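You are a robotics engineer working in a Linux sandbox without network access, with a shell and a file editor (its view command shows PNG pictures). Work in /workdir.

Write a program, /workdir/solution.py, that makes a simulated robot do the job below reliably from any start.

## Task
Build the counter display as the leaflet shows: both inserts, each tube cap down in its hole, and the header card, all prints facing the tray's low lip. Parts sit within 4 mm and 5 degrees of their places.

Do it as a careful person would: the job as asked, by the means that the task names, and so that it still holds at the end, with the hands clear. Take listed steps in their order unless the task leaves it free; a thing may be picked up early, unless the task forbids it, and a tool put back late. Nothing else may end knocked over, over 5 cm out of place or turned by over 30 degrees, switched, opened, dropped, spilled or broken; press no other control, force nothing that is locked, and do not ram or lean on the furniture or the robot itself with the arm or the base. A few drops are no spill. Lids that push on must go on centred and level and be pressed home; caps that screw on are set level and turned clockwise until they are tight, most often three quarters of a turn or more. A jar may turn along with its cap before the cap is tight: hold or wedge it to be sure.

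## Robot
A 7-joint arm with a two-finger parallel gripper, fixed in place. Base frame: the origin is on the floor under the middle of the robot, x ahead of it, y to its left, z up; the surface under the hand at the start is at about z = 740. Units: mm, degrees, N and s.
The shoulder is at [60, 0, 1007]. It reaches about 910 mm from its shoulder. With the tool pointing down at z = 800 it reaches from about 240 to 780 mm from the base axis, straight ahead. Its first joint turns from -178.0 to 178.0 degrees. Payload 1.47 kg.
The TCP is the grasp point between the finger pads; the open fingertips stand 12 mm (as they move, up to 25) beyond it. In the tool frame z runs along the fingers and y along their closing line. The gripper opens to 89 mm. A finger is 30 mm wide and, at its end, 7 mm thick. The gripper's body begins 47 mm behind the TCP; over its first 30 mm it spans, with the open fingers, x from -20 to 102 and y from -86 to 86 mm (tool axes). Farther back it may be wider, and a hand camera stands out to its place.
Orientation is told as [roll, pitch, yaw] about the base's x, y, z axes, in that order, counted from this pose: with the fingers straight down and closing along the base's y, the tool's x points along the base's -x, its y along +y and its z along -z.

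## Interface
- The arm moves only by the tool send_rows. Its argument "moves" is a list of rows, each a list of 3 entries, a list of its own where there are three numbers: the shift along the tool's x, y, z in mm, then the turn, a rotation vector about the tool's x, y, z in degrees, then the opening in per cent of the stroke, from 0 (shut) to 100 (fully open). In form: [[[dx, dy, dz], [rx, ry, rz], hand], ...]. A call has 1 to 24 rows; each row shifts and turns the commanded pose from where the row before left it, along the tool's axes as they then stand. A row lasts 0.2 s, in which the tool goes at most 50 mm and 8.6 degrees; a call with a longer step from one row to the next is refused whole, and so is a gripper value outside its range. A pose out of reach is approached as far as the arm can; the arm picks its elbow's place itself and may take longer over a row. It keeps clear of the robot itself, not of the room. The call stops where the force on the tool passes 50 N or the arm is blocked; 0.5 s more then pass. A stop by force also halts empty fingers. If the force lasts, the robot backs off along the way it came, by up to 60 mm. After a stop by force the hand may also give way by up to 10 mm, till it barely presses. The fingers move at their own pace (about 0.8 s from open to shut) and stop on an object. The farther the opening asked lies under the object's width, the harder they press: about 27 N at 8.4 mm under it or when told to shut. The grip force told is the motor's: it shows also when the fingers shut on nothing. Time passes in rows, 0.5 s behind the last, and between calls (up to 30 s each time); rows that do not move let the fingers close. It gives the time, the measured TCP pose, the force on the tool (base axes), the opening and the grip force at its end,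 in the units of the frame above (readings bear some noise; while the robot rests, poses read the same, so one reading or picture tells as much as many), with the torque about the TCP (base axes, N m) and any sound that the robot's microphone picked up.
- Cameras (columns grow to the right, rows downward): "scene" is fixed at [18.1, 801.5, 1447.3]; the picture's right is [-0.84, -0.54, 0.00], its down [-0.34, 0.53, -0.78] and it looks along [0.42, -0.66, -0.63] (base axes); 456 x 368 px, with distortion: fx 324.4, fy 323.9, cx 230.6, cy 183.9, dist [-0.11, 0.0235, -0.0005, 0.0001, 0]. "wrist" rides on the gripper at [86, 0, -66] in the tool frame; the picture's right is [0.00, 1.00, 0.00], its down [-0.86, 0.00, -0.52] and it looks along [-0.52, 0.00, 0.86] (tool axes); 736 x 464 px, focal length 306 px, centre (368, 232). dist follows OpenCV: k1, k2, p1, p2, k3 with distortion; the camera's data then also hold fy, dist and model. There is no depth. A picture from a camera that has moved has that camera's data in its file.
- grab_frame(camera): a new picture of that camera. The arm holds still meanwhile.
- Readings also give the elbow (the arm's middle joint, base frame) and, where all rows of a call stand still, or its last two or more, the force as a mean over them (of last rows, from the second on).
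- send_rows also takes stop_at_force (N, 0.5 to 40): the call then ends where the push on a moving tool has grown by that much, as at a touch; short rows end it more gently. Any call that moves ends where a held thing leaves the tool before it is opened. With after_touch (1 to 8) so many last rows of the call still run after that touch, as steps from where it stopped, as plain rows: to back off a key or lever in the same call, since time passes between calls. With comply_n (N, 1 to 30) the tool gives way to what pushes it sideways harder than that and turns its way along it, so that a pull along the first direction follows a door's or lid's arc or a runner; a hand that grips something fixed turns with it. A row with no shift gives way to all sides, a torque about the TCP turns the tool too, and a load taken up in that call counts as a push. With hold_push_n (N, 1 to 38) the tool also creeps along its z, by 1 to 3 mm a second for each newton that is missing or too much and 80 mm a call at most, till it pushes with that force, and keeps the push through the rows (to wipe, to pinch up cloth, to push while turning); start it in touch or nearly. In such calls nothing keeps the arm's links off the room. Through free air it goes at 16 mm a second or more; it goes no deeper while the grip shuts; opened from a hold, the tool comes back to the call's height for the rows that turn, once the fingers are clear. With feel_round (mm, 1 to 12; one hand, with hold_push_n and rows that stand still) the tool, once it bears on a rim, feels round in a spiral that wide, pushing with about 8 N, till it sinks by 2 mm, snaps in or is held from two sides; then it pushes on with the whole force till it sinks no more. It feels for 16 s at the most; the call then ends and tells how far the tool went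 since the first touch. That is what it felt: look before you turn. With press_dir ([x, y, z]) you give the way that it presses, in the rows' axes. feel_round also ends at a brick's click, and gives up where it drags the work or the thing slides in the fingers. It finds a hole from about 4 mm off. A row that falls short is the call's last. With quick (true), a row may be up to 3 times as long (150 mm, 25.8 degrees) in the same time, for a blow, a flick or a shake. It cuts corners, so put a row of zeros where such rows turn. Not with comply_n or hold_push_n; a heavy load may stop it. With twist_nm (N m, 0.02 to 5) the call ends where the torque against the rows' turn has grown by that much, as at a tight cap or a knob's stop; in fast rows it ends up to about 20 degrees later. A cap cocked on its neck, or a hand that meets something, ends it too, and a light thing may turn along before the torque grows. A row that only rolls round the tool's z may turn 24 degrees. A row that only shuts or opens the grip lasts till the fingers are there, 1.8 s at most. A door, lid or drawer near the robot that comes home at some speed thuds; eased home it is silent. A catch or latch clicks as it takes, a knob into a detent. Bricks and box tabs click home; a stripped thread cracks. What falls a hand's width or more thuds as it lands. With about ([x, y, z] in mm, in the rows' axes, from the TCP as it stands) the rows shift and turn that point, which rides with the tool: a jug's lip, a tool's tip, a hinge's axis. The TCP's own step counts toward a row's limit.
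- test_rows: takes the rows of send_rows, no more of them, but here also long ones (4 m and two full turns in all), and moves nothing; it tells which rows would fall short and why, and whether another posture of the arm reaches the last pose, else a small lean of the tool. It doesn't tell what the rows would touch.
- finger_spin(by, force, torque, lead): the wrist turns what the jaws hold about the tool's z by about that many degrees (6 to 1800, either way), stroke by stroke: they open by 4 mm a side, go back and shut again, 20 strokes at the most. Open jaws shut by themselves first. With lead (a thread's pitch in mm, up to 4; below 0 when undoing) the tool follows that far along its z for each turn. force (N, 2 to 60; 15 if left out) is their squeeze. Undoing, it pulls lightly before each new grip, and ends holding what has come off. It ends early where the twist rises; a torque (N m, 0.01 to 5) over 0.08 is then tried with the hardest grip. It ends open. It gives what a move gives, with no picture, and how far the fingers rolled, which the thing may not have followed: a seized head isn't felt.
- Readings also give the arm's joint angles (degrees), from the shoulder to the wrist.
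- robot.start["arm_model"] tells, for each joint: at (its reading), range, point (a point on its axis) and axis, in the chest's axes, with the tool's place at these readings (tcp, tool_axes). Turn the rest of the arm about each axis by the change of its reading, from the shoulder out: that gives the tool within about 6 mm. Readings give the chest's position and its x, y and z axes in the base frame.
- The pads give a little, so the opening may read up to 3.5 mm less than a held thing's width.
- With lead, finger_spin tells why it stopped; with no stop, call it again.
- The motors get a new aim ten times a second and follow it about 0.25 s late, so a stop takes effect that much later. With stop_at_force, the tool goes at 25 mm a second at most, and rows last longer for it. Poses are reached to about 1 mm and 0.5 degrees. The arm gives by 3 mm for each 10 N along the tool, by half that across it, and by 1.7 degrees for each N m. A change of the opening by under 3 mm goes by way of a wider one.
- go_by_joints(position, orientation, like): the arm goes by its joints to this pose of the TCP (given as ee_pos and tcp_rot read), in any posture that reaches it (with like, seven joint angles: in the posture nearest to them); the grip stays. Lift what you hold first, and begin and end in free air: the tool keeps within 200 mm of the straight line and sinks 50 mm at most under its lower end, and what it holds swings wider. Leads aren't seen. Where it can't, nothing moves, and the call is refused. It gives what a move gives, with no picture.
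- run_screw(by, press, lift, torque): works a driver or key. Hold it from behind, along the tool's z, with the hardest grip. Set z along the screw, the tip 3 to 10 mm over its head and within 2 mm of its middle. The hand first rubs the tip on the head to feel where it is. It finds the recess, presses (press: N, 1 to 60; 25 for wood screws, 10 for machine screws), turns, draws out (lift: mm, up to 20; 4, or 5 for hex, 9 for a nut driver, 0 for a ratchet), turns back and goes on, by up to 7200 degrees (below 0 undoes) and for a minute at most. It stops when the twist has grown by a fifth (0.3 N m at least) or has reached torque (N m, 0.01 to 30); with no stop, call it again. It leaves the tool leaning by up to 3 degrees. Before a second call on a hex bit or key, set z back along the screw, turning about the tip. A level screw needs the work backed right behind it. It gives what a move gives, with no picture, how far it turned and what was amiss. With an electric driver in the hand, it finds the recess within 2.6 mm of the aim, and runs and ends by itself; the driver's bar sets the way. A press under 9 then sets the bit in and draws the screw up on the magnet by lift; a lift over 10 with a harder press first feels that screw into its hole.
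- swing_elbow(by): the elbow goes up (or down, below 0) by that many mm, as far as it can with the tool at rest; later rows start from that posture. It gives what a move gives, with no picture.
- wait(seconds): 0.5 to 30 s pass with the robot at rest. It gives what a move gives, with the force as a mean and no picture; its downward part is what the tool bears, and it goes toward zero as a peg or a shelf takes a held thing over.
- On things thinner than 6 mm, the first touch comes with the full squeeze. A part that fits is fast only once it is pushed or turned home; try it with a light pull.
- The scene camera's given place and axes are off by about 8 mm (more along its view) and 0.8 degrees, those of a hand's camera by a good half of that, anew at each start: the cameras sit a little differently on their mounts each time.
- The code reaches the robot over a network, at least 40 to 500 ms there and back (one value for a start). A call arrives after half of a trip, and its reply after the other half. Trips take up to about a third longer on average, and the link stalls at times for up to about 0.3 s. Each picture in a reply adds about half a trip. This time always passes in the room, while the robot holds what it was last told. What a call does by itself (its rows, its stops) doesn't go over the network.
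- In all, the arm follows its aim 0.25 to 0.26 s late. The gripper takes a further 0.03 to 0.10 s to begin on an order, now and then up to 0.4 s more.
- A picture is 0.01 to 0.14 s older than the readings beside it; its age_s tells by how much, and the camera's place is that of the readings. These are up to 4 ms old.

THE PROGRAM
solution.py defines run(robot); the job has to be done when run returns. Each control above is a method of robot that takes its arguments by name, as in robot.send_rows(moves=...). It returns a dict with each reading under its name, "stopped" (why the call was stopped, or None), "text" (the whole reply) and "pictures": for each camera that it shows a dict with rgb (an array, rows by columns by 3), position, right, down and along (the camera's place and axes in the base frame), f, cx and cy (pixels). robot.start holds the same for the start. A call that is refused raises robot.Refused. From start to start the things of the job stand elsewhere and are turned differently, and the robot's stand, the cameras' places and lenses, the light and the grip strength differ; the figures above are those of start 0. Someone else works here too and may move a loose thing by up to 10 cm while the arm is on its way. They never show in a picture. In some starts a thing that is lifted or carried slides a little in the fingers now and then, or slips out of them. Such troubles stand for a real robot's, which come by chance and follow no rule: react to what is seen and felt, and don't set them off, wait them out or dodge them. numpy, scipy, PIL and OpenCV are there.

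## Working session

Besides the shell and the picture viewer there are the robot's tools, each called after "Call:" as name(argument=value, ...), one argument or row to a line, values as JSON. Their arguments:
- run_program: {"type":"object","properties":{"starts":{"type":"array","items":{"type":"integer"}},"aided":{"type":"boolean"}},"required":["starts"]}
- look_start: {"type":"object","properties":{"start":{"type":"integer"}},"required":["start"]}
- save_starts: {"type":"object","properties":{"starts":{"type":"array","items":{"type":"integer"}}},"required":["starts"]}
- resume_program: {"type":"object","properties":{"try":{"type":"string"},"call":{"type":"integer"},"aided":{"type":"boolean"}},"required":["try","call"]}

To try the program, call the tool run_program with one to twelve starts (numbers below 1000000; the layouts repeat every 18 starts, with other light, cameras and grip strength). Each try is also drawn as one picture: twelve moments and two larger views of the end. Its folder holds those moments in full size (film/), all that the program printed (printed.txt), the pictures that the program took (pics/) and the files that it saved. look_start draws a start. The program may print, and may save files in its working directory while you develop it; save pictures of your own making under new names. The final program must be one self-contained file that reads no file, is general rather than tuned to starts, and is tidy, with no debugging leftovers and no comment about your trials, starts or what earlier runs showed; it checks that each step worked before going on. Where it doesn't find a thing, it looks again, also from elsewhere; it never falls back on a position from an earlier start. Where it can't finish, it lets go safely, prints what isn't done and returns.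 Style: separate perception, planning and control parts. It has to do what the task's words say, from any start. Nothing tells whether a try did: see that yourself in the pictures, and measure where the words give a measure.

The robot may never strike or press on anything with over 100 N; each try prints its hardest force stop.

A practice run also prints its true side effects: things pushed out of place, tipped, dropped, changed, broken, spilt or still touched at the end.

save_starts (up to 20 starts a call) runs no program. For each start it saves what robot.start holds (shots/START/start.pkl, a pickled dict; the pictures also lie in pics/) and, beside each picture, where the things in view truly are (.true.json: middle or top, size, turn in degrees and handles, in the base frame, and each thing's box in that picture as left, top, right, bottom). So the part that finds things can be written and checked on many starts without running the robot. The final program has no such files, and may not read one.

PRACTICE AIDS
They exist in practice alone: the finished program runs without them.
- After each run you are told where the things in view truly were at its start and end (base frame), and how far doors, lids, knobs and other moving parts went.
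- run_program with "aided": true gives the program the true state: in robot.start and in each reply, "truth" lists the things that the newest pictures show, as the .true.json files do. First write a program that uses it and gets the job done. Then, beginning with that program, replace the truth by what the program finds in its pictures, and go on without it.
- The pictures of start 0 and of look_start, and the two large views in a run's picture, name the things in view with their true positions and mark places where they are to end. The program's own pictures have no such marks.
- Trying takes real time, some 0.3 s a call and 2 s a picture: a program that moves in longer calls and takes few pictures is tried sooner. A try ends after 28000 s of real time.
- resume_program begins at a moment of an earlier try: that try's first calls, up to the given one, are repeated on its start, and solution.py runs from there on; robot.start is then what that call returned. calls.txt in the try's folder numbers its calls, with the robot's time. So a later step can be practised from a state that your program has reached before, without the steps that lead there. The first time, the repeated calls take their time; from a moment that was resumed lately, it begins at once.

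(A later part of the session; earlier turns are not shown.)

```bash
cd /workdir && cat dev/src/e_plan.py dev/src/f_control.py
```

```text
# ======================================================================================
# Planning
# ======================================================================================

FINGERS_DOWN = np.diag([1.0, -1, -1, 1])
CAMERA_AT, CAMERA_SLANT = np.array([86.0, 0, -66]), 31.0
FINGER_HALF_WIDTH, STROKE = 15.0, 89.0
TRAVEL_MARGIN, TABLE_MARGIN = 16.0, 24.0


def hand(at, yaw, tilt=0.0):
    """A tool pose with the camera on the side of the azimuth yaw; tilt swings the fingers away from that side."""
    return frame(at, yaw, tilt) @ FINGERS_DOWN


def fingertip(width):
    """How far the fingertips stand beyond the TCP at an opening."""
    return np.sqrt(55 ** 2 - (width / 2 - 8.84) ** 2) - 30.04


def hand_balls(width):
    """Balls (x, y, z, radius) in the tool's axes that cover the hand."""
    tip, pad = fingertip(width), width / 2
    finger = [*[(x, pad + y, tip - z, 0) for x in both(FINGER_HALF_WIDTH) for y in (0, 7) for z in (0, 11)],
              *[(x, pad + 3.5, tip - z, 3.5) for x in (-8, 0, 8) for z in (3.5, 11)],
              *[(x, pad + 6.5, tip - z, 7) for x in both(9) for z in (22, 33)],
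              *[(x, pad + 12, tip - 45, 12) for x in both(8)], (0, pad + 25, tip - 63, 20), (0, pad / 2 + 36, -77, 23),
              (0, 18, -102, 40), (-49, 15, -100, 18), (-49, 15, -128, 18)]
    body = [(0, 0, -135, 45), (95, 0, -76, 30), (60, 0, -88, 27), (55, 0, -125, 27),
            (0, 0, -175, 48), (0, 0, -215, 52), (0, 0, -250, 55)]
    return np.r_[finger, np.multiply(finger, (1, -1, 1, 1)), body]


def part_balls(thing):
    """Balls (x, y, z, radius) in a part's axes that mark out its surface."""
    if thing.is_tube:
        heights = np.linspace(CAP_RADIUS, TUBE_LENGTH - 2, 8)
        return np.r_[[(side * (x - r), 0, z, r + 0.5) for x, r, z in zip(*tube_section(heights), heights) for side in (-1, 1)],
                     np.c_[circle(CAP_RADIUS, (0, 0, 0), 6), np.zeros(6)]]
    low, high = thing.shape.corners.min(0), thing.shape.corners.max(0)
    points = lattice(*[np.linspace(a, b, int((b - a) / 18) + 2) if b - a > 5 else [0] for a, b in zip(low, high)])
    return np.c_[points, np.full(len(points), CARD_THICKNESS / 2 * (thing.kind == "card"))]


def gaps(points, boxes):
    """The distance from each point to the nearest box; below zero inside one."""
    into, half = boxes
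    flat = points.reshape(-1, 3)
    low, high = flat.min(0), flat.max(0)
    near = np.linalg.norm(np.maximum(np.abs(placed(into, (low + high)[None] / 2)[:, 0]) - half, 0), axis=1)
    near = near < np.linalg.norm(high - low) / 2 + 130
    beyond = np.abs(placed(into[near], flat)) - half[near, None]
    distance = np.linalg.norm(np.maximum(beyond, 0), axis=-1) + np.minimum(beyond.max(-1), 0)
    return distance.min(0, initial=130).reshape(points.shape[:-1])


class Kinematics:
    """The arm's joints, with the elbow up and the third joint at zero wherever a posture is chosen."""

    POINTS = np.array([(0, 0, 0), (0, 0, 0), (0, 0, 293), (52.5, 0, 293), (-25, 0, 635.5), (-25, 0, 635.5),
                       (-101, 0, 732.5)])
    TOOL = frame((-101, 0, 882.3), yaw=180)
    LOW = np.array([-165, -108, -1, 30, -150, 12, -166])
    HIGH = np.array([165, 110, 1, 168, 150, 165, 166])
    SWEEP = np.array([10, 10, 6, 8, 5, 5, 2.5])

    def __init__(self, shoulder):
        self.shoulder = np.asarray(shoulder, float)

    def forward(self, joints):
        """The tool poses, and points along the forearm, for rows of joint angles."""
        joints = np.radians(np.atleast_2d(joints))
        chain, places = frame(self.shoulder), []
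        for index, point in enumerate(self.POINTS):
            places.append(np.broadcast_to(placed(chain, point[None]), (len(joints), 1, 3)))
            a, b = (0, 1) if index % 2 == 0 else (2, 0)
            turn = np.tile(np.eye(4), (len(joints), 1, 1))
            turn[:, a, a] = turn[:, b, b] = np.cos(joints[:, index])
            turn[:, b, a] = np.sin(joints[:, index])
            turn[:, a, b] = -turn[:, b, a]
            turn[:, :3, 3] = point - turn[:, :3, :3] @ point
            chain = chain @ turn
        return chain @ self.TOOL, places[3] + np.linspace(0.4, 1, 4)[:, None] * (places[5] - places[3])

    def posture(self, pose, like=None):
        """Joint angles that reach a pose, nearest to some others; None where there are none."""
        last = np.radians(np.arange(-168, 169, 1.5))
        cos, sin = np.cos(last)[:, None], np.sin(last)[:, None]
        along = pose[:3, 2]
        offset, hinge = sin * pose[:3, 1] - cos * pose[:3, 0], -sin * pose[:3, 0] - cos * pose[:3, 1]
        wrist = pose[:3, 3] - 246.8 * along + 76 * offset - self.shoulder
        upper, fore = np.hypot(52.5, 293), np.hypot(77.5, 342.5)
        upper_slant, fore_slant = np.arctan2(52.5, 293), np.arctan2(77.5, 342.5)
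        stretch = ((wrist ** 2).sum(1) - upper ** 2 - fore ** 2) / (2 * upper * fore)
        bend = np.arccos(np.clip(stretch, -1, 1))
        base = np.arctan2(wrist[:, 1], wrist[:, 0])
        lift = (np.arctan2(np.hypot(wrist[:, 0], wrist[:, 1]), wrist[:, 2]) - upper_slant
                - np.arctan2(fore * np.sin(bend), upper + fore * np.cos(bend)))
        elbow = bend + upper_slant + fore_slant
        forearm = np.c_[np.sin(lift + elbow) * np.cos(base), np.sin(lift + elbow) * np.sin(base), np.cos(lift + elbow)]
        side = np.c_[-np.sin(base), np.cos(base), 0 * base]
        roll = np.arctan2(-(hinge * np.cross(side, forearm)).sum(1), (hinge * side).sum(1))
        pitch = np.arctan2(-(offset * forearm).sum(1), forearm @ along)
        angles = np.degrees(np.c_[base, lift, 0 * base, elbow, roll, pitch, last])
        skew = (forearm * hinge).sum(1)
        found = [angles[i] + skew[i] / (skew[i] - skew[i + 1]) * wrapped(angles[i + 1] - angles[i])
                 for i in np.nonzero((skew[:-1] < 0) != (skew[1:] < 0))[0]]
        found = [joints for joints in found if (joints >= self.LOW).all() and (joints <= self.HIGH).all()]
        like = np.array([0, 0, 0, 90, 0, 90, 0]) if like is None else like
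        return min(found, key=lambda joints: self.travel(joints, like), default=None)

    def travel(self, start, end):
        """About how far the hand sweeps between two postures."""
        return np.linalg.norm((np.asarray(start) - end) * self.SWEEP, axis=-1)

    def between(self, start, end, step):
        return np.linspace(start, end, int(self.travel(start, end) / step) + 2)

    def azimuth(self, point):
        return np.degrees(np.arctan2(*(point[:2] - self.shoulder[:2])[::-1]))

    def outward(self, point):
        return unit((point - self.shoulder) * (1, 1, 0))


class Space:
    """The free room for the arm with one opening and one load among some things."""

    def __init__(self, kinematics, table, things, width, load=None, hold=None):
        self.kinematics, self.table = kinematics, table
        base = frame(kinematics.shoulder * (1, 1, 0) + (0, 0, 900))
        into, half = solids(things)
        self.boxes = np.r_[into, [inverse(base)]], np.r_[half, [(70, 70, 170)]]
        self.balls = hand_balls(width)
        if load is not None:
            balls = part_balls(load)
            self.balls = np.r_[self.balls, np.c_[placed(hold, balls[:, :3]), balls[:, 3]]]

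    def clearance(self, joints, table_margin=0.0):
        """For rows of joint angles, the least distance to the things or to a level over the table."""
        poses, forearm = self.kinematics.forward(joints)
        points = np.concatenate([placed(poses, self.balls[:, :3]), forearm], axis=1)
        radii = np.r_[self.balls[:, 3], np.full(forearm.shape[1], 60)]
        return (np.minimum(gaps(points, self.boxes), points[..., 2] - self.table - table_margin) - radii).min(1)

    def route(self, start, goal):
        """Postures that lead freely and low from one to another, or None."""
        for margin, extra in ((TRAVEL_MARGIN, None), (TRAVEL_MARGIN, 0), (TRAVEL_MARGIN, 150), (TRAVEL_MARGIN / 2, 300)):
            path = self._shortest(np.array([start, goal] + ([] if extra is None else self._vias(start, goal, extra))), margin)
            if path is not None:
                return path
        return None

    def _vias(self, start, goal, extra):
        """Postures above and nearer than the direct way, and some more at random around it."""
        kinematics, chance, vias = self.kinematics, np.random.default_rng(extra), []
        offsets = [(share, back, 0, up) for share in (0, 0.33, 0.67, 1) for back in (0, 70, 160)
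                   for up in (0, 25, 55, 95, 140, 200, 270)]
        offsets += list(chance.uniform((0, -120, -150, 0), (1, 220, 150, 220), (extra, 4)))
        for share, back, aside, up in offsets:
            joints = start + share * (goal - start)
            pose = kinematics.forward(joints)[0][0]
            out = kinematics.outward(pose[:3, 3])
            via = kinematics.posture(shifted(pose, np.cross((0, 0, 1), out) * aside - out * back + (0, 0, up)), joints)
            if via is not None:
                vias += [via] + [np.r_[via[:6], end[6]] for end in (start, goal) if abs(end[6] - via[6]) > 30]
        return vias

    def _shortest(self, nodes, margin):
        """The shortest free way from the first node to the second; the margin may taper toward both."""
        kinematics = self.kinematics
        ends = kinematics.forward(nodes[:2])[0][:, :3, 3]
        tight = self.clearance(nodes[:2], TABLE_MARGIN)

        def free(joints):
            away = np.linalg.norm(kinematics.forward(joints)[0][:, None, :3, 3] - ends, axis=-1)
            return self.clearance(joints, TABLE_MARGIN) >= np.minimum(margin, (tight - 2 + 0.08 * away).min(1))

        nodes = nodes[np.r_[True, True, free(nodes)[2:]]]
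        heights = kinematics.forward(nodes)[0][:, 2, 3]
        costs = kinematics.travel(nodes[:, None], nodes[None]) + 60 + 0.4 * np.abs(heights[:, None] - heights)
        checked = set()
        for _ in range(600):
            before = dijkstra(costs, indices=1, return_predecessors=True)[1]
            path = [0]
            while path[-1] > 1 or len(path) == 1:
                path.append(before[path[-1]])
            if path[-1] < 0:
                return None
            for a, b in zip(path, path[1:]):
                if (a, b) not in checked and not free(kinematics.between(nodes[a], nodes[b], 16)).all():
                    costs[a, b] = costs[b, a] = 0
                    break
                checked.add((a, b))
            else:
                return nodes[path]
        return None


@dataclass
class Grasp:
    """How the hand takes a part. hold is the part's pose in the tool's axes once the pads have aligned it."""
    pose: np.ndarray
    hold: np.ndarray
    width: float
    opening: float
    release: float
    cost: float
    sideways: bool = False


@dataclass
class Station:
    """A tool pose at a part, and the pose before it from which a straight line leads there."""
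    pose: np.ndarray
    way: np.ndarray
    before: np.ndarray
    cost: float


@dataclass
class Move:
    """The way of a part from where it rests, its origin, to a target."""
    thing: Thing
    origin: Thing
    grasp: Grasp
    pick: Station
    target: Thing
    put: Station

    @property
    def cost(self):
        return self.grasp.cost + self.pick.cost + self.put.cost


def top_grasp(thing, side, along, tilt, lean, depth, widths, cost):
    """A grasp over the top of an upright part, across its thickness.

    side: the azimuth of the camera in the part's axes; along: how far toward it the fingers are;
    tilt: within the part's plane; lean: out of it; widths: the part's, before taking, after letting go
    """
    pinch = frame((0, 0, thing.shape.corners[:, 2].max() - depth), side) @ frame((along, 0, 0))
    tool = hand((0, 0, 0), 0, tilt) @ frame((0, 0, -fingertip(widths[0])))
    cost += 0.4 * abs(along) + 1.5 * abs(tilt) + 6 * abs(lean)
    return Grasp(thing.pose @ pinch @ frame(roll=lean) @ tool, inverse(pinch @ tool), *widths, cost)


def insert_grasps(insert, firm):
    """Grasps of an insert; the firm ones are upright, near the middle and shallow enough for the tray."""
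    widths = (INSERT_WIDTH, INSERT_WIDTH + 17, INSERT_WIDTH + 13)
    depth = 13 if insert.kind == "tall insert" else 8
    if firm:
        return [top_grasp(insert, side, along, 0, 0, depth, widths, 0) for side in (0, 180) for along in (0, 20, -20, 40, -40)]
    return [top_grasp(insert, side, along, tilt, lean, 15, widths, 0) for side in (0, 180) for along in (0, 30, -30, 60, -60)
            for tilt in (0, 20, -20, 35, -35) for lean in (0, 6, -6, 12, -12, 18, -18)]


def card_grasps(card):
    """Grasps of the card; those from which the camera sees the near edge from top to bottom come first."""
    widths = (CARD_THICKNESS, 30, 22)
    grasps = [top_grasp(card, side, along, tilt, lean, 22, widths, 0) for side in (0, 180) for along in (25, 45, 65, 0, -30, -60)
              for tilt in (0, 15, -15, 30, -30, 45, -45) for lean in (0, 3, -3, 6, -6, 9, -9)]
    for grasp in grasps:
        grasp.cost += 60 * (abs(placed(inverse(grasp.hold), CAMERA_AT[None])[0, 0]) < CARD_WIDTH / 2 + 12)
    return grasps


def crimp_grasps(tube, best_side):
    return [top_grasp(tube, side, 0, tilt, 0, 16, (5, 30, 22), 80 * (side != best_side))
            for side in (0, 180) for tilt in (0, 12, -12)]


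def flank_grasp(tube, table, side, tilt, along, lean, cost):
    """A grasp of a lying tube by its flanks, with the fingers' lowest corner just over the table.

    side: 0 puts the camera over the crimp; along: how far from the tube's middle toward the crimp;
    tilt: over the tube's axis; lean: across it
    """
    axis = tube.pose[:3, 2]
    level = frame((*tube.middle[:2], table + 1.5), np.degrees(np.arctan2(axis[1], axis[0])))
    width = 2 * tube_section(TUBE_LENGTH / 2 + along)[0]
    opening = width + (12 if lean else 16)
    heel = np.copysign(FINGER_HALF_WIDTH, tilt)
    reach = FINGER_HALF_WIDTH * (1 if side == 0 else -1) - heel
    pose = (level @ frame((along, 0, 0), side)
            @ frame((-reach * np.cos(np.radians(tilt)), 0, (opening / 2 + 7) * np.sin(np.radians(abs(lean)))), roll=lean)
            @ hand((0, 0, 0), 0, tilt) @ frame((-heel, 0, -fingertip(width))))
    return Grasp(pose, inverse(pose) @ tube.pose, width, opening, opening + 4, cost, sideways=True)


def raising_grasps(tube, table):
    """Grasps from which a lying tube can be stood on its cap: the hand leans over the crimp."""
    return [flank_grasp(tube, table, 0, tilt, along, 0, 1.5 * (27 - tilt) + along)
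            for tilt in (27, 21, 15, 9) for along in (2, 12)]


def shifting_grasps(tube, table, leans=(0, 10, -10)):
    """Grasps with which a lying tube can be laid elsewhere; they lean only where the tube is round."""
    return [flank_grasp(tube, table, side, tilt, along, lean, abs(tilt) + abs(along - 2) + 8 * abs(lean))
            for side in (0, 180) for tilt in (0, 15, -15, 30, -30, -45) for along in (2, -15, -30)
            for lean in leans if along == -30 or not lean]
< truncated lines 302-344 >
...), self.spots(thing), stand)

    def clearing_move(self, tube, display):
        """The move that lays a tube elsewhere if the parts of the display would leave no room to take it."""
        later = Planner(self.kinematics, self.eye, self.things + display)
        later.ground, table = self.ground, self.eye.table

        def stand(lying):
            return later._move(tube, lying, raising_grasps(lying, table), later.spots(tube, lying, True), enough=1)

        if tube.rest != "lying" or any(later.pick_station(tube, tube, grasp, spare=3)
                                       for grasp in raising_grasps(tube, table) + shifting_grasps(tube, table, [0])):
            return None
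        return self._move(tube, tube, shifting_grasps(tube, table), later.spots(tube), stand)

    def redirected(self, move, targets):
        """A move, whose thing is in the hand, with the first of some targets that can be reached; or None."""
        for _, target in targets:
            put = self.put_station(move.thing, target, move.grasp)
            if put is not None:
                return replace(move, target=target, put=put)
        return None

    def resting_places(self, move):
        """Where a held thing can be let go other than in the display, the best first."""
        if move.thing.kind != "card":
            if move.thing.is_tube and move.target.rest != "lying":
                yield from self.spots(move.thing, standing=True)
            yield from self.spots(move.thing, move.origin)
        yield 0, move.origin

    def _move(self, real, thing, grasps, targets, onward=None, enough=4):
        """The best of the first few moves that bring a thing to a target from which it can go on."""
        picks = ((grasp, self.pick_station(real, thing, grasp)) for grasp in sorted(grasps, key=lambda grasp: grasp.cost))
        picks = (pick for pick in picks if pick[1] is not None)
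        picks = list(itertools.islice(picks, 4 if onward or thing.rest == "lying" else None))
        moves = []
        for extra, target in targets if picks else ():
            own = [Move(real, thing.at(thing.pose), grasp, pick, target, put) for grasp, pick in picks
                   if (put := self.put_station(real, target, grasp)) is not None]
            after = onward(target) if own and onward else None
            if own and (onward is None or after is not None):
                for move in own:
                    move.put.cost += extra + 0.03 * self.kinematics.travel(move.pick.before, move.put.before)
                    move.put.cost += after.cost if after else 0
                moves.append(min(own, key=lambda move: move.cost))
            if len(moves) >= enough:
                break
        return min(moves, key=lambda move: move.cost, default=None)

    def pick_station(self, real, thing, grasp, spare=0.0):
        rise = {"card": 34, "tall insert": 45, "low insert": 45}.get(thing.kind, 70 if grasp.sideways else 45)
        return self.station(grasp.pose, [(0, 0, rise)], self.space(grasp.opening + 2 * spare, without=[real]))

    def put_station(self, real, target, grasp):
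        pose = target.pose @ inverse(grasp.hold)
        if target.rest != "built":
            away = [-55 * pose[:3, 2] + (0, 0, 20)] if grasp.sideways and target.rest == "upright" else []
            return self.station(pose, [(0, 0, 45)] + away, self.space(max(grasp.opening, grasp.release), without=[real]))
        lift = self.release_height(target, grasp.hold, grasp.release)
        rise = {"card": 66, "tall insert": 52, "low insert": 66}.get(target.kind, HOLE_DEPTH + 22)
        return self.station(raised(pose, lift), [(0, 0, max(rise, lift + 12) - lift)],
                             self.space(grasp.release, without=[real]), least=0.5)

    def release_height(self, target, hold, width):
        """How far over its place a part must be let go, since a finger can't go down beside the tall insert."""
        if target.kind != "low insert":
            return 0.0
        tips = lattice(both(FINGER_HALF_WIDTH), both(width / 2), [fingertip(width)])
        return INSERT_HEIGHTS["tall insert"] + 2 - placed(inverse(hold), tips)[:, 2].min()

    def station(self, pose, ways, space, least=1.0):
        """The station at a pose if straight lines from it along all the ways are free; the first is the way in."""
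        joints = self.kinematics.posture(pose)
        ends = [] if joints is None else [self.kinematics.posture(shifted(pose, way), joints) for way in ways]
        if not ends or any(end is None or self.kinematics.travel(joints, end) > 450 for end in ends):
            return None
        clearance = space.clearance(np.vstack([np.linspace(joints, end, 5) for end in ends]))
        if clearance.min() < least or clearance[4] < 5:
            return None
        stretched, wound = 50 - min(joints[3], ends[0][3]), abs(joints[6]) - 140
        cost = 3 * max(0, 10 - clearance[1:].min()) + 2 * max(0, stretched) + max(0, wound)
        return Station(pose, np.array(ways[-1], float), ends[0], cost)

    def spots(self, real, thing=None, standing=False):
        """Free places on the table for a thing, each with its cost, the best first."""
        thing = thing or real
        low, high = self.ground.min(0)[0], self.ground.max(0)[0]
        places = lattice(np.arange(low[0], high[0], 25), np.arange(low[1], high[1], 25), [self.eye.table])
        reach = np.linalg.norm((places - self.kinematics.shoulder)[:, :2], axis=1)
        inside = np.array([cv2.pointPolygonTest(self.ground, tuple(place[:2]), True) for place in places])
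        usable = (reach > 320) & (reach < 690) & (inside > 25)
        places, reach, inside = places[usable], reach[usable], inside[usable]
        lie = np.eye(4) if standing else inverse(frame((*thing.middle[:2], self.eye.table))) @ thing.pose
        boxes = solids([other for other in self.things if other is not real and other.rest != "held"])
        outline = part_balls(thing)[::2]
        spots = []
        for yaw in range(-180, 180, 30):
            turned = frame(yaw=yaw) @ lie
            room = (gaps(places[:, None] + placed(turned, outline[:, :3]), boxes) - outline[:, 3]).min(1)
            cost = (0.12 * np.linalg.norm((places - thing.middle)[:, :2], axis=1) + 0.5 * np.maximum(0, 90 - room)
                    + 0.5 * np.maximum(0, 90 - inside) + 0.3 * np.maximum(0, reach - 600) + 0.05 * abs(yaw) * (not standing))
            spots += [(price, shifted(turned, place)) for price, place in zip(cost[room > 18], places[room > 18])]
        for price, pose in sorted(spots, key=lambda spot: spot[0])[:900]:
            yield price, thing.at(pose, "upright" if standing else thing.rest)

    def looking(self, camera, yaw, tilt):
        """The tool pose that puts the camera at a point."""
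        pose = hand((0, 0, 0), yaw, tilt)
        return shifted(pose, camera - pose[:3, :3] @ CAMERA_AT)

    def survey_poses(self, turn=0.0):
        """Tool poses, above everything on the table, from which the camera sees all of it."""
        stops = ((45, 350, 0, -31), (42, 520, 0, -40), (10, 500, 0, -40), (-22, 480, 0, -40), (-25, 350, 0, -31),
                 (-10, 230, -80, -31), (10, 370, 0, -31))
        poses = []
        for azimuth, reach, yaw, tilt in stops:
            camera = frame(self.kinematics.shoulder * (1, 1, 0), azimuth + turn) @ (reach, 0, self.eye.table + 435, 1)
            poses.append(self.looking(camera[:3], azimuth + turn + yaw, tilt))
        return poses

    def vantage(self, space, point, distances, yaws, tilts):
        """The first free posture in which the camera has a point ahead, above the fingers in its picture."""
        return self.first_free(space, (self.looking(point - distance * hand((0, 0, 0), yaw, tilt + CAMERA_SLANT - 8)[:3, 2],
                                                    yaw, tilt)
                                       for distance, tilt, yaw in itertools.product(distances, tilts, yaws)))

    def first_free(self, space, poses):
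        """The posture for the first of some tool poses that is in easy reach and well clear of everything; or None."""
        for joints in map(self.kinematics.posture, poses):
            if joints is not None and joints[3] > 40 and space.clearance(joints, TABLE_MARGIN)[0] > TRAVEL_MARGIN + 8:
                return joints
        return None


@dataclass
class Place:
    """Where a part belongs: its pose in the axes of the part that bears it, and how far it sinks into that one."""
    kind: str
    base: Thing
    offset: np.ndarray
    depth: float
    part: Thing = None

    @property
    def pose(self):
        return self.base.pose @ self.offset

    def goals(self):
        turns = (0, 180) if self.kind in INSERT_HEIGHTS else (0,)
        return [(0, Thing(self.kind, self.pose @ frame(yaw=turn), "built")) for turn in turns]


def display_places(planner, tray, inserts):
    """The places in the leaflet's order. A row is filled from its inner end, so the camera sees the free holes."""
    places = [Place(kind, tray, frame((0, INSERT_PLACES[kind], TRAY_FLOOR)), TRAY_RIM - TRAY_FLOOR) for kind in INSERT_HEIGHTS]
    for kind, colours in TUBE_ROWS.items():
        row = [Place(colour + " tube", inserts[kind], frame((x, 0, INSERT_HEIGHTS[kind] - HOLE_DEPTH)), HOLE_DEPTH)
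               for colour, x in zip(colours, HOLE_XS)]
        places += row if planner.outer_end(tray.pose) == 0 else row[::-1]
    return places + [Place("card", tray, frame((0, SLOT_MIDDLE, TRAY_FLOOR)), TRAY_RIM - TRAY_FLOOR)]


def finished_display(planner, tray):
    """The inserts and the tubes as they will stand in the tray."""
    inserts = {kind: Thing(kind, tray.pose @ frame((0, y, TRAY_FLOOR))) for kind, y in INSERT_PLACES.items()}
    return [Thing(place.kind, place.pose, "built") for place in display_places(planner, tray, inserts)[:-1]]


# ======================================================================================
# Control
# ======================================================================================

TOOL_AT_ZERO = np.diag([-1.0, 1, -1, 1])
ROW_SHIFT, ROW_TURN, ROWS_PER_CALL = 42.0, 7.5, 24
TOUCH = 4.0


class Trouble(Exception):
    """A step did not go as planned."""


class Bump(Trouble):
    """The arm was stopped on a way that was taken to be free."""


class Arm:
    """Moves the tool and the fingers, and checks that they get there."""

    def __init__(self, robot):
        self.robot, self.reading = robot, robot.start
        self.aim, self.opening = self.pose, min(self.width, STROKE)

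    @property
    def pose(self):
        roll, pitch, yaw = self.reading["tcp_rot"]
        return frame(self.reading["ee_pos"], yaw, pitch, roll) @ TOOL_AT_ZERO

    @property
    def joints(self):
        return np.array(self.reading["joint angles"], float)

    @property
    def width(self):
        return self.reading["width"]

    def rest(self):
        """Lets the arm come to rest, and gives the mean upward force on the tool."""
        self.reading = self.robot.wait(seconds=0.5)
        return self.reading["wrist_force"][2]

    def picture(self):
        self.rest()
        return self.robot.grab_frame(camera="wrist")["pictures"]["wrist"]

    def grip(self, opening):
        opening = float(np.clip(opening, 0, STROKE))
        if abs(opening - self.opening) > 0.5:
            self.opening = opening
            self._send([self.aim])

    def glide(self, goal):
        """Goes straight to a pose through free air."""
        if not self._send(self._line(goal, ROW_SHIFT / 2)):
            raise Bump("the arm was stopped")

    def probe(self, goal, step=5.0, force=TOUCH):
        """Goes straight and slowly to a pose, or till the tool touches something. Gives the distance left."""
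        self._send(self._line(goal, step), stop_at_force=force)
        return apart(self.pose, goal)[0] if self.reading["stopped"] or apart(self.pose, goal)[0] > 5 else 0.0

    def follow(self, kinematics, route):
        """Leads the tool along the way that it takes when the joints go evenly from posture to posture."""
        poses = []
        for start, end in zip(route, route[1:]):
            marks = kinematics.forward(np.linspace(start, end, 13))[0]
            pace = max(max(shift / ROW_SHIFT, turn / ROW_TURN) for shift, turn in map(apart, marks, marks[1:]))
            count = int(12 * pace) + 1
            shares = np.r_[0.3, np.arange(1, count), count - 0.3, count] / count
            poses += list(kinematics.forward(start + shares[:, None] * (end - start))[0])
        if not self._send([*self._line(poses[0], ROW_SHIFT), *poses[1:]]):
            raise Bump("the arm was stopped")
        self.settle(poses[-1], route[-1])

    def settle(self, goal, like=None):
        """Goes by the joints, which is more exact than by rows, to a pose that is near or in wide free air."""
        angles = Rotation.from_matrix((goal @ TOOL_AT_ZERO)[:3, :3]).as_euler("xyz", degrees=True)
        try:
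            self.reading = self.robot.go_by_joints(position=goal[:3, 3].tolist(), orientation=angles.tolist(),
                                                   like=(self.joints if like is None else like).tolist())
        except self.robot.Refused:
            self.glide(goal)
            return
        self.aim = self.pose if self.reading["stopped"] else goal
        if self.reading["stopped"]:
            raise Bump("the arm was stopped")

    def pinpoint(self, goal, point, within):
        """Settles at a pose till a point that rides with the tool is within a horizontal distance of its place there."""
        riding, correction = inverse(goal) @ np.r_[point, 1], np.zeros(3)
        for _ in range(6):
            self.settle(shifted(goal, correction))
            force = self.rest()
            error = point - (self.pose @ riding)[:3]
            if np.hypot(*error[:2]) < within:
                break
            correction += 0.6 * error
        return force

    def _line(self, goal, step):
        twist = twist_between(self.aim, goal)
        count = int(max(np.linalg.norm(twist[:3]) / step, np.linalg.norm(twist[3:]) / ROW_TURN)) + 1
        return [self.aim @ twisted(twist * share / count) for share in range(1, count + 1)]

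    def _send(self, poses, **options):
        """Sends the rows that lead through some poses. Tells whether the tool got to the last."""
        for first in range(0, len(poses), ROWS_PER_CALL):
            part = [self.aim, *poses[first:first + ROWS_PER_CALL]]
            rows = [[step[:3].tolist(), step[3:].tolist(), 100 * self.opening / STROKE]
                    for step in map(twist_between, part, part[1:])]
            self.reading = self.robot.send_rows(moves=rows, **options)
            distance, angle = apart(self.pose, part[-1])
            if self.reading["stopped"] or distance > 8 or angle > 3:
                self.aim = self.pose
                return False
            self.aim = part[-1]
        return True
```

```bash
cd /workdir && sed -n 298,348p dev/src/e_plan.py; cat dev/src/g_job.py
```

```text
    """Grasps with which a lying tube can be laid elsewhere; they lean only where the tube is round."""
    return [flank_grasp(tube, table, side, tilt, along, lean, abs(tilt) + abs(along - 2) + 8 * abs(lean))
            for side in (0, 180) for tilt in (0, 15, -15, 30, -30, -45) for along in (2, -15, -30)
            for lean in leans if along == -30 or not lean]


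class Planner:
    """Chooses grasps, places to set things down, and places to look from."""

    def __init__(self, kinematics, eye, things):
        self.kinematics, self.eye, self.things = kinematics, eye, things
        self.ground = None

    def mark_ground(self):
        """Takes the area among the things, as they stand now, as the part of the table that may be used."""
        feet = np.vstack([placed(thing.pose, thing.shape.corners) for thing in self.things])
        self.ground = cv2.convexHull(feet[feet[:, 2] < self.eye.table + 60, :2].astype(np.float32))

    def space(self, width, load=None, hold=None, without=()):
        things = [thing for thing in self.things if thing not in without and thing.rest != "held"]
        return Space(self.kinematics, self.eye.table, things, width, load, hold)

    def outer_end(self, pose):
        """0 where a pose's x axis points away from the robot, else 180."""
        return 0 if pose[:3, 0] @ self.kinematics.outward(pose[:3, 3]) > 0 else 180

    def next_move(self, thing, goals):
        """The first move on a thing's way to one of its goals, or None where there is no way."""
        if thing.kind == "card":
            return self._move(thing, thing, card_grasps(thing), goals)
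        if not thing.is_tube:
            def direct(insert):
                return self._move(thing, insert, insert_grasps(insert, True), goals)

            return (direct(thing) or self._move(thing, thing, insert_grasps(thing, False), self.spots(thing), direct)
                    or self._move(thing, thing, insert_grasps(thing, False), goals))
        side = self.outer_end(goals[0][1].pose)

        def plant(tube):
            return self._move(thing, tube, crimp_grasps(tube, side), goals)

        def stand(tube):
            return self._move(thing, tube, raising_grasps(tube, self.eye.table), self.spots(thing, tube, True), plant)

        if thing.rest != "lying":
            return plant(thing) or self._move(thing, thing, crimp_grasps(thing, side), self.spots(thing, thing, True), plant)
        return stand(thing) or self._move(thing, thing, shifting_grasps(thing, self.eye.table), self.spots(thing), stand)

    def clearing_move(self, tube, display):
        """The move that lays a tube elsewhere if the parts of the display would leave no room to take it."""
        later = Planner(self.kinematics, self.eye, self.things + display)


# ======================================================================================
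# The job
# ======================================================================================

SURVEY_HEIGHT, ATTEMPTS, SQUEEZE = 360.0, 14, 10.0
ENTRY_OFFSETS = ((0, 0), (0, 0), (1, 0), (-1, 0), (0, 1), (0, -1))
SLOT_OFFSETS = [(0, across) for across in (0, 0.5, -0.5, 0, 1, -1, 1.5, -1.5)]
CARD_TIP = 3.0


class Unfinished(Exception):
    """The job can't go on."""


class Job:
    """Leads through the steps, and keeps track of where the things are."""

    def __init__(self, robot):
        self.arm = Arm(robot)
        self.eye = Eye(robot.start["pictures"]["wrist"], self.arm.pose)
        self.kinematics = Kinematics(np.add(robot.start["chest position"], robot.start["arm_model"]["point"][0]))
        self.things, self.places = [], []
        self.planner = Planner(self.kinematics, self.eye, self.things)
        self.move = None
        self.missed, self.lost = set(), set()

    def run(self):
        self.persist("find all parts", self.take_stock)
        self.persist("feel the table", self.touch_table)
        self.persist("measure the tray", self.calibrate)
        self.places = display_places(self.planner, self.the("tray"), {kind: self.the(kind) for kind in INSERT_HEIGHTS})
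        self.persist("make room for the display", self.make_room)
        for place in self.places:
            self.fill(place)
        self.rise()

    def fill(self, place):
        self.persist(f"place the {place.kind}", lambda: self.advance(place))

    def persist(self, purpose, step):
        """Repeats a step till it tells that its purpose is met, and backs out of any trouble on the way."""
        trouble = None
        for _ in range(ATTEMPTS):
            try:
                if trouble is not None:
                    self.back_out(trouble)
                    trouble = None
                if step():
                    return
            except Trouble as latest:
                trouble = latest
        raise Unfinished(f"could not {purpose}" + (f": {trouble}" if trouble else ""))

    def back_out(self, trouble):
        """Lifts the hand clear, notes what has left it, and looks round after a bump."""
        arm = self.arm
        arm.rest()
        dropped = self.move is not None and not self.holds()
        if dropped:
            thing, self.move = self.move.thing, None
            rest = next(iter(thing.shape.rests))
            thing.pose, thing.rest = self.eye.resting(thing.kind, rest, *arm.pose[:2, 3], heading(thing.pose)).pose, rest
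            self.missed.add(thing)
        if arm.pose[2, 3] < self.eye.table + 200:
            arm.probe(raised(arm.pose, 50))
        if isinstance(trouble, Bump) and not dropped and self.planner.ground is not None:
            self.survey(0)

    def the(self, kind):
        return next(thing for thing in self.things if thing.kind == kind)

    def others(self, thing):
        return [other for other in self.things if other is not thing]

    # ---------------------------------------------------------------- getting about

    def space(self):
        if self.move is None:
            return self.planner.space(self.arm.opening)
        return self.planner.space(self.arm.width, self.move.thing, self.move.grasp.hold)

    def travel(self, joints):
        route = self.space().route(self.arm.joints, joints)
        if route is None:
            raise Trouble("there is no free way for the arm")
        self.arm.follow(self.kinematics, route)

    def rise(self):
        height = self.eye.table + SURVEY_HEIGHT - self.arm.pose[2, 3]
        if height > 0:
            self.arm.glide(raised(self.arm.aim, height))

    # ---------------------------------------------------------------- looking

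    def look(self):
        """Takes a picture, and notes the things that it shows to be gone from their places."""
        view = View(self.arm.picture(), self.arm.pose, self.eye)
        if self.move is not None:
            self.move.thing.pose = self.arm.pose @ self.move.grasp.hold
        if self.planner.ground is not None:
            self.missed |= {thing for thing in self.things if thing.kind in PARTS and thing not in self.lost
                            and self.eye.misses(view, thing, self.others(thing))}
        return view

    def look_at(self, point, distances, yaws, tilts):
        """A view of a point from the first free one of some sides, counted from straight outward; or None."""
        joints = self.planner.vantage(self.space(), point, distances, self.kinematics.azimuth(point) + np.array(yaws), tilts)
        if joints is None:
            return None
        self.travel(joints)
        return self.look()

    def survey(self, turn):
        """Views of the whole table from high above it."""
        views = []
        for pose in self.planner.survey_poses(turn):
            if self.planner.ground is None:
                self.arm.settle(pose, self.kinematics.posture(pose))
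            elif (joints := self.planner.first_free(self.space(), [raised(pose, up) for up in (0, 40, 80)])) is not None:
                self.travel(joints)
            else:
                continue
            views.append(self.look())
        return views

    def take_stock(self):
        """Finds all parts, if need be from other angles."""
        self.rise()
        for turn in (0, 10, -10):
            self.overview = self.survey(turn)
            self.things[:] = stock_of(self.eye, self.overview)
            lacking = PARTS - collections.Counter(thing.kind for thing in self.things)
            if not lacking:
                self.planner.mark_ground()
                return True
        raise Unfinished("could not find the " + ", the ".join(lacking))

    def touch_table(self):
        """Measures the height of the table with the fingertips."""
        arm = self.arm
        arm.grip(40)
        peg = Thing("pink tube", frame((*self.the("tray").middle[:2], self.eye.table)))
        for _, spot in self.planner.spots(peg, standing=True):
            point = spot.pose[:3, 3] + (0, 0, fingertip(40))
            pose = hand(point, self.kinematics.azimuth(point))
            station = self.planner.station(raised(pose, 3), [(0, 0, 40)], self.space())
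            if station is not None:
                self.travel(station.before)
                touched = not arm.probe(raised(pose, 12)) and arm.probe(raised(pose, -15), step=2.5, force=3)
                if not touched:
                    raise self.blocked(spot)
                change = arm.pose[2, 3] - pose[2, 3]
                self.eye.table += change
                for thing in self.things:
                    thing.pose = raised(thing.pose, change)
                arm.glide(raised(pose, 50))
                return True
        raise Unfinished("there is no free spot on the table")

    def blocked(self, spot):
        """Keeps clear, from now on, of a spot where the table was not felt."""
        self.things.append(Thing("obstacle", frame((*spot.middle[:2], self.eye.table))))
        return Bump("the table was not where it was expected")

    def calibrate(self):
        """Fits the camera's mount, the tray and the parts to the overview and to close views from all sides."""
        self.find_missed()
        tray, views = self.the("tray"), list(self.overview)
        for yaws, tilts in (((0, 30, -30), (0, -15)), ((90, 70, 50), (-10, -25, 5)), ((-90, -70, -50), (-10, -25, 5)),
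                            ((-145, 145, -125, 125), (-10, 5, 20))):
            views.append(self.look_at(tray.middle, (250, 290, 330, 380), yaws, tilts))
        views = masked([view for view in views if view], [thing for thing in self.things if thing.kind in ("leaflet", "card")])
        flat = [thing for thing in self.things if thing.kind in PARTS and thing.kind != "card" and thing not in self.missed]
        self.eye.calibrate(views, flat, self.things)
        return tray not in self.missed

    def refit(self, view, thing, freedom=None):
        """Corrects a resting thing's pose by a view. Tells whether the view bears it out."""
        shifts = (0, HOLE_PITCH, -HOLE_PITCH) if thing.kind in INSERT_HEIGHTS and freedom is None else (0,)
        freedom = standing_freedom(thing) if freedom is None else freedom
        fitted, share = self.eye.best_fit(view, thing, freedom, [(x, 0, 0, 0, 0, 0) for x in shifts], self.others(thing))
        if share > thing.shape.sure:
            thing.pose = fitted.pose
            self.missed.discard(thing)
        return share > thing.shape.sure

    def expect(self, view, thing):
        if not self.refit(view, thing):
            self.missed.add(thing)
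            raise Trouble(f"the {thing.kind} is not where it was")

    def track_display(self, view, lead):
        """Corrects the display by a view: as a whole by one of its parts, then the tray and the inserts each a little."""
        before = lead.pose
        self.expect(view, lead)
        change = lead.pose @ inverse(before)
        parts = [self.the("tray"), *[place.part for place in self.places if place.part and place.part is not lead]]
        for part in set(parts) - {lead}:
            part.pose = change @ part.pose
        for part in parts:
            if part is not lead and (part.kind == "tray" or part.kind in INSERT_HEIGHTS):
                self.refit(view, part, NESTED)

    def find(self, thing):
        """Looks for a thing that is not where it was: around that place from several sides, then everywhere."""
        point = np.r_[thing.middle[:2], self.eye.table]

        def outlooks():
            for yaws in ((0, 30, -30), (80, 55), (-80, -55)):
                yield [self.look_at(point, (380, 430, 330, 500), yaws, (-23, -10, -40, -55))], area_around(point, 190)
            yield self.survey(10 * (thing in self.lost)), WORK_AREA

        for views, area in outlooks():
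            found = all(views) and sightings(self.eye, views, thing.kind, area, self.others(thing))
            if found:
                thing.pose, thing.rest = found[0].pose, found[0].rest
                if thing.kind == "card":
                    self.the("block").pose = block_of(thing).pose
                return True
        return False

    def find_missed(self):
        """Seeks the missed things; those that don't turn up are lost till they are needed."""
        while self.missed:
            thing = min(self.missed, key=self.things.index)
            (self.lost.discard if self.find(thing) else self.lost.add)(thing)
            self.missed.discard(thing)

    # ---------------------------------------------------------------- moving parts

    def make_room(self):
        """Lays a tube aside that could not be taken any more once the display has grown. Tells if there is none."""
        self.find_missed()
        if self.move is None:
            display = finished_display(self.planner, self.the("tray"))
            moves = (self.planner.clearing_move(thing, display) for thing in self.things if thing.is_tube)
            move = next(filter(None, moves), None)
            if move is None:
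                return True
            self.take(move)
        self.aim([(0, self.move.target)])
        self.set_down()
        return False

    def advance(self, place):
        """Makes the next move of a part toward its place, or to where it can get another grasp. Tells if it is there."""
        self.find_missed()
        if self.move is None:
            self.take(self.choose(place))
        target = self.move.target
        goals = sorted(place.goals(), key=lambda goal: apart(goal[1].pose, target.pose)[1])
        self.aim(goals if target.rest == "built" else [(0, target)])
        if self.move.target.rest == "built":
            self.seat(place)
            return True
        self.set_down()
        return False

    def choose(self, place):
        """The next move of the handiest part for a place."""
        parts = [thing for thing in self.things if thing.kind == place.kind and thing.rest != "built"]
        parts.sort(key=lambda thing: np.linalg.norm(thing.middle - self.arm.pose[:3, 3]) + 1000 * (thing.rest == "lying"))
        moves = (self.planner.next_move(part, place.goals()) for part in parts if part not in self.lost)
        move = next(filter(None, moves), None)
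        if move is None:
            if not self.lost & set(parts):
                raise Unfinished(f"there is no way to take the {place.kind}")
            self.missed |= self.lost & set(parts)
            raise Trouble("it is lost")
        return move

    def aim(self, targets):
        """Sends the held thing to the first of some targets that can be reached, or else back onto the table."""
        move = self.planner.redirected(self.move, itertools.chain(targets, self.planner.resting_places(self.move)))
        if move is None:
            raise Unfinished(f"there is no place for the {self.move.thing.kind}")
        self.move = move

    def take(self, move):
        """Picks a thing up, after a last look at it."""
        arm, thing, grasp = self.arm, move.thing, move.grasp
        arm.grip(grasp.opening)
        self.travel(move.pick.before)
        self.expect(self.look(), thing)
        pose = thing.pose @ inverse(move.origin.pose) @ grasp.pose
        if apart(pose, grasp.pose)[0] > 8:
            raise Trouble(f"the {thing.kind} has shifted")
        arm.settle(shifted(pose, 0.7 * move.pick.way))
        if not arm.probe(raised(pose, 2)):
            arm.settle(pose)
            arm.grip(grasp.width - SQUEEZE)
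        if abs(arm.width - grasp.width) > 3.5 or arm.opening > grasp.width:
            arm.grip(grasp.opening)
            self.missed.add(thing)
            raise Trouble(f"the fingers missed the {thing.kind}")
        self.move, move.origin, thing.rest = move, thing.at(thing.pose), "held"
        arm.glide(shifted(pose, move.pick.way))
        if not thing.is_tube:
            self.measure_hold(self.look())

    def holds(self):
        """Whether the thing is still between the fingers."""
        return self.arm.width > self.arm.opening + 1.5

    def measure_hold(self, view):
        """Corrects by a view how the thing sits in the fingers. Tells whether the view shows it there."""
        thing, grasp = self.move.thing, self.move.grasp
        if not self.holds():
            raise Trouble(f"the {thing.kind} has left the fingers")
        freedom = HANGING if thing.kind == "card" else DANGLING if thing.is_tube and not grasp.sideways else BETWEEN_PADS
        pinch = self.arm.pose @ frame((0, 0, fingertip(grasp.width) - 5))
        fitted, share = self.eye.best_fit(view, thing, freedom, [np.zeros(6)], pivot=pinch)
        if share < 0.7:
            shifts = np.linspace(-60, 60, 9) if thing.kind in INSERT_HEIGHTS else (-10, 0, 10)
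            starts = [(x, 0, 0, 0, tilt, 0) for x in shifts for tilt in np.linspace(-24, 24, 7)]
            other = self.eye.best_fit(view, thing, freedom, starts, pivot=pinch)
            fitted, share = other if other[1] > share + 0.1 else (fitted, share)
        if share > thing.shape.sure:
            thing.pose, grasp.hold = fitted.pose, inverse(self.arm.pose) @ fitted.pose
        return share > thing.shape.sure

    def tool_pose(self, target):
        """The tool pose that puts the held thing at a target; it must be near the one for which the way was planned."""
        pose = target.pose @ inverse(self.move.grasp.hold)
        distance, angle = apart(target.pose, self.move.target.pose)
        sway = apart(self.move.put.pose @ self.move.grasp.hold, self.move.target.pose)[1]
        if distance > 8 or angle + sway > 4:
            raise Trouble(f"the way of the {target.kind} has changed")
        return pose

    def set_down(self):
        arm, move = self.arm, self.move
        self.travel(move.put.before)
        self.measure_hold(self.look())
        pose = self.tool_pose(move.target)
        arm.settle(raised(pose, 35))
        if arm.probe(raised(pose, 10)) or not arm.probe(raised(pose, -8), step=2.5, force=3):
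            raise self.blocked(move.target) if self.holds() else Trouble("the thing has left the fingers")
        self.let_go(move.target, move.put.way)

    def let_go(self, target, way):
        thing = self.move.thing
        self.arm.grip(self.move.grasp.release)
        thing.pose, thing.rest, self.move = target.pose, target.rest, None
        self.arm.glide(shifted(self.arm.aim, way))

    def seat(self, place):
        """Lowers the held part into its place, and tries again beside it where it meets the rim."""
        arm, move = self.arm, self.move
        enter = self.enter_slot if place.kind == "card" else self.enter_hole if move.thing.is_tube else self.enter_well
        lead = self.the("tall insert") if place.kind == "low insert" else place.base
        hover = shifted(move.put.pose, move.put.way - 7 * place.pose[:3, 1] * (place.kind == "card"))
        self.travel(move.put.before)
        for across in SLOT_OFFSETS if place.kind == "card" else ENTRY_OFFSETS:
            if apart(arm.aim, hover)[0] > 3:
                arm.glide(raised(arm.aim, hover[2, 3] - arm.aim[2, 3]))
                arm.settle(hover)
            view = self.look()
            if not self.measure_hold(view):
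                break
            self.track_display(view, lead)
            target = min((goal for _, goal in place.goals()), key=lambda goal: apart(goal.pose, move.target.pose)[1])
            if enter(place, shifted(self.tool_pose(target), place.pose[:3, :2] @ across)):
                self.let_go(place.goals()[0][1], move.put.way)
                place.part = move.thing
                self.track_display(self.look(), place.part if place.kind in INSERT_HEIGHTS else lead)
                return
        self.aim([])
        raise Trouble("it does not go in")

    def dips(self, entry, point, within):
        """Leads the tool down to a pose at which a point of the held part is just over a rim, and then just past it.

        Tells whether nothing was in the way.
        """
        arm = self.arm
        arm.settle(raised(entry, max(6, arm.pose[2, 3] - entry[2, 3])))
        if arm.probe(entry):
            return False
        free = arm.pinpoint(entry, point, within)
        arm.settle(raised(arm.aim, -4.5))
        return arm.rest() - free < 1.8

    def bottoms(self, pose):
        """Pushes the held part down. Tells whether it comes to rest at about the tool pose at which it should."""
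        return 2 < self.arm.probe(raised(pose, -6), step=3, force=3) < 10

    def enter_well(self, place, pose):
        """An insert goes down a little ahead of its place, clear of what stands behind it, and then back."""
        arm, back, grasp = self.arm, place.pose[:3, 1], self.move.grasp
        drop = self.planner.release_height(self.move.target, grasp.hold, grasp.release)
        ahead = shifted(pose, -4 * back)
        if drop:
            arm.settle(raised(ahead, max(drop + 6, arm.pose[2, 3] - pose[2, 3])))
            if arm.probe(raised(ahead, drop)):
                return False
            arm.settle(raised(shifted(pose, 1.5 * back), drop))
            arm.pinpoint(raised(pose, drop), place.pose[:3, 3] + (0, 0, drop), 0.5)
            return True
        entry = raised(ahead, place.depth + 2)
        if not self.dips(entry, (entry @ grasp.hold)[:3, 3], 0.6) or arm.probe(raised(ahead, 4)) > 4:
            return False
        arm.settle(raised(pose, 4))
        return self.bottoms(pose)

    def enter_hole(self, place, pose):
        """A tube goes straight down. Where it meets the rim, that tells how low it hangs in the fingers."""
        arm, grasp, entry = self.arm, self.move.grasp, raised(pose, place.depth + 2)
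        if self.dips(entry, (entry @ grasp.hold)[:3, 3], 0.5) and self.bottoms(pose):
            return True
        tube = arm.pose @ grasp.hold
        floors = place.pose[2, 3] + np.array([0, place.depth]) - tube[2, 3]
        grasp.hold = inverse(arm.pose) @ raised(tube, floors[np.abs(floors).argmin()])
        return False

    def enter_slot(self, place, pose):
        """The card goes in with the lower corner on the camera's side first, and is set level in the slot."""
        arm, hold = self.arm, self.move.grasp.hold
        side = np.sign(hold[0, 0])
        corner = pose @ hold @ frame((side * CARD_WIDTH / 2, 0, 0))
        along = side * corner[:3, 0]
        tipped = corner @ frame(pitch=side * CARD_TIP) @ inverse(corner) @ pose
        start = (0, 0, place.depth + 2) - 4 * along
        if not self.dips(shifted(tipped, start), corner[:3, 3] + start, 0.25):
            return False
        arm.settle(shifted(arm.aim, 5 * along))
        if arm.probe(raised(arm.aim, -12), step=3):
            return False
        arm.settle(raised(pose, place.depth - 12))
        return self.bottoms(pose)


def run(robot):
    Job(robot).run()
```

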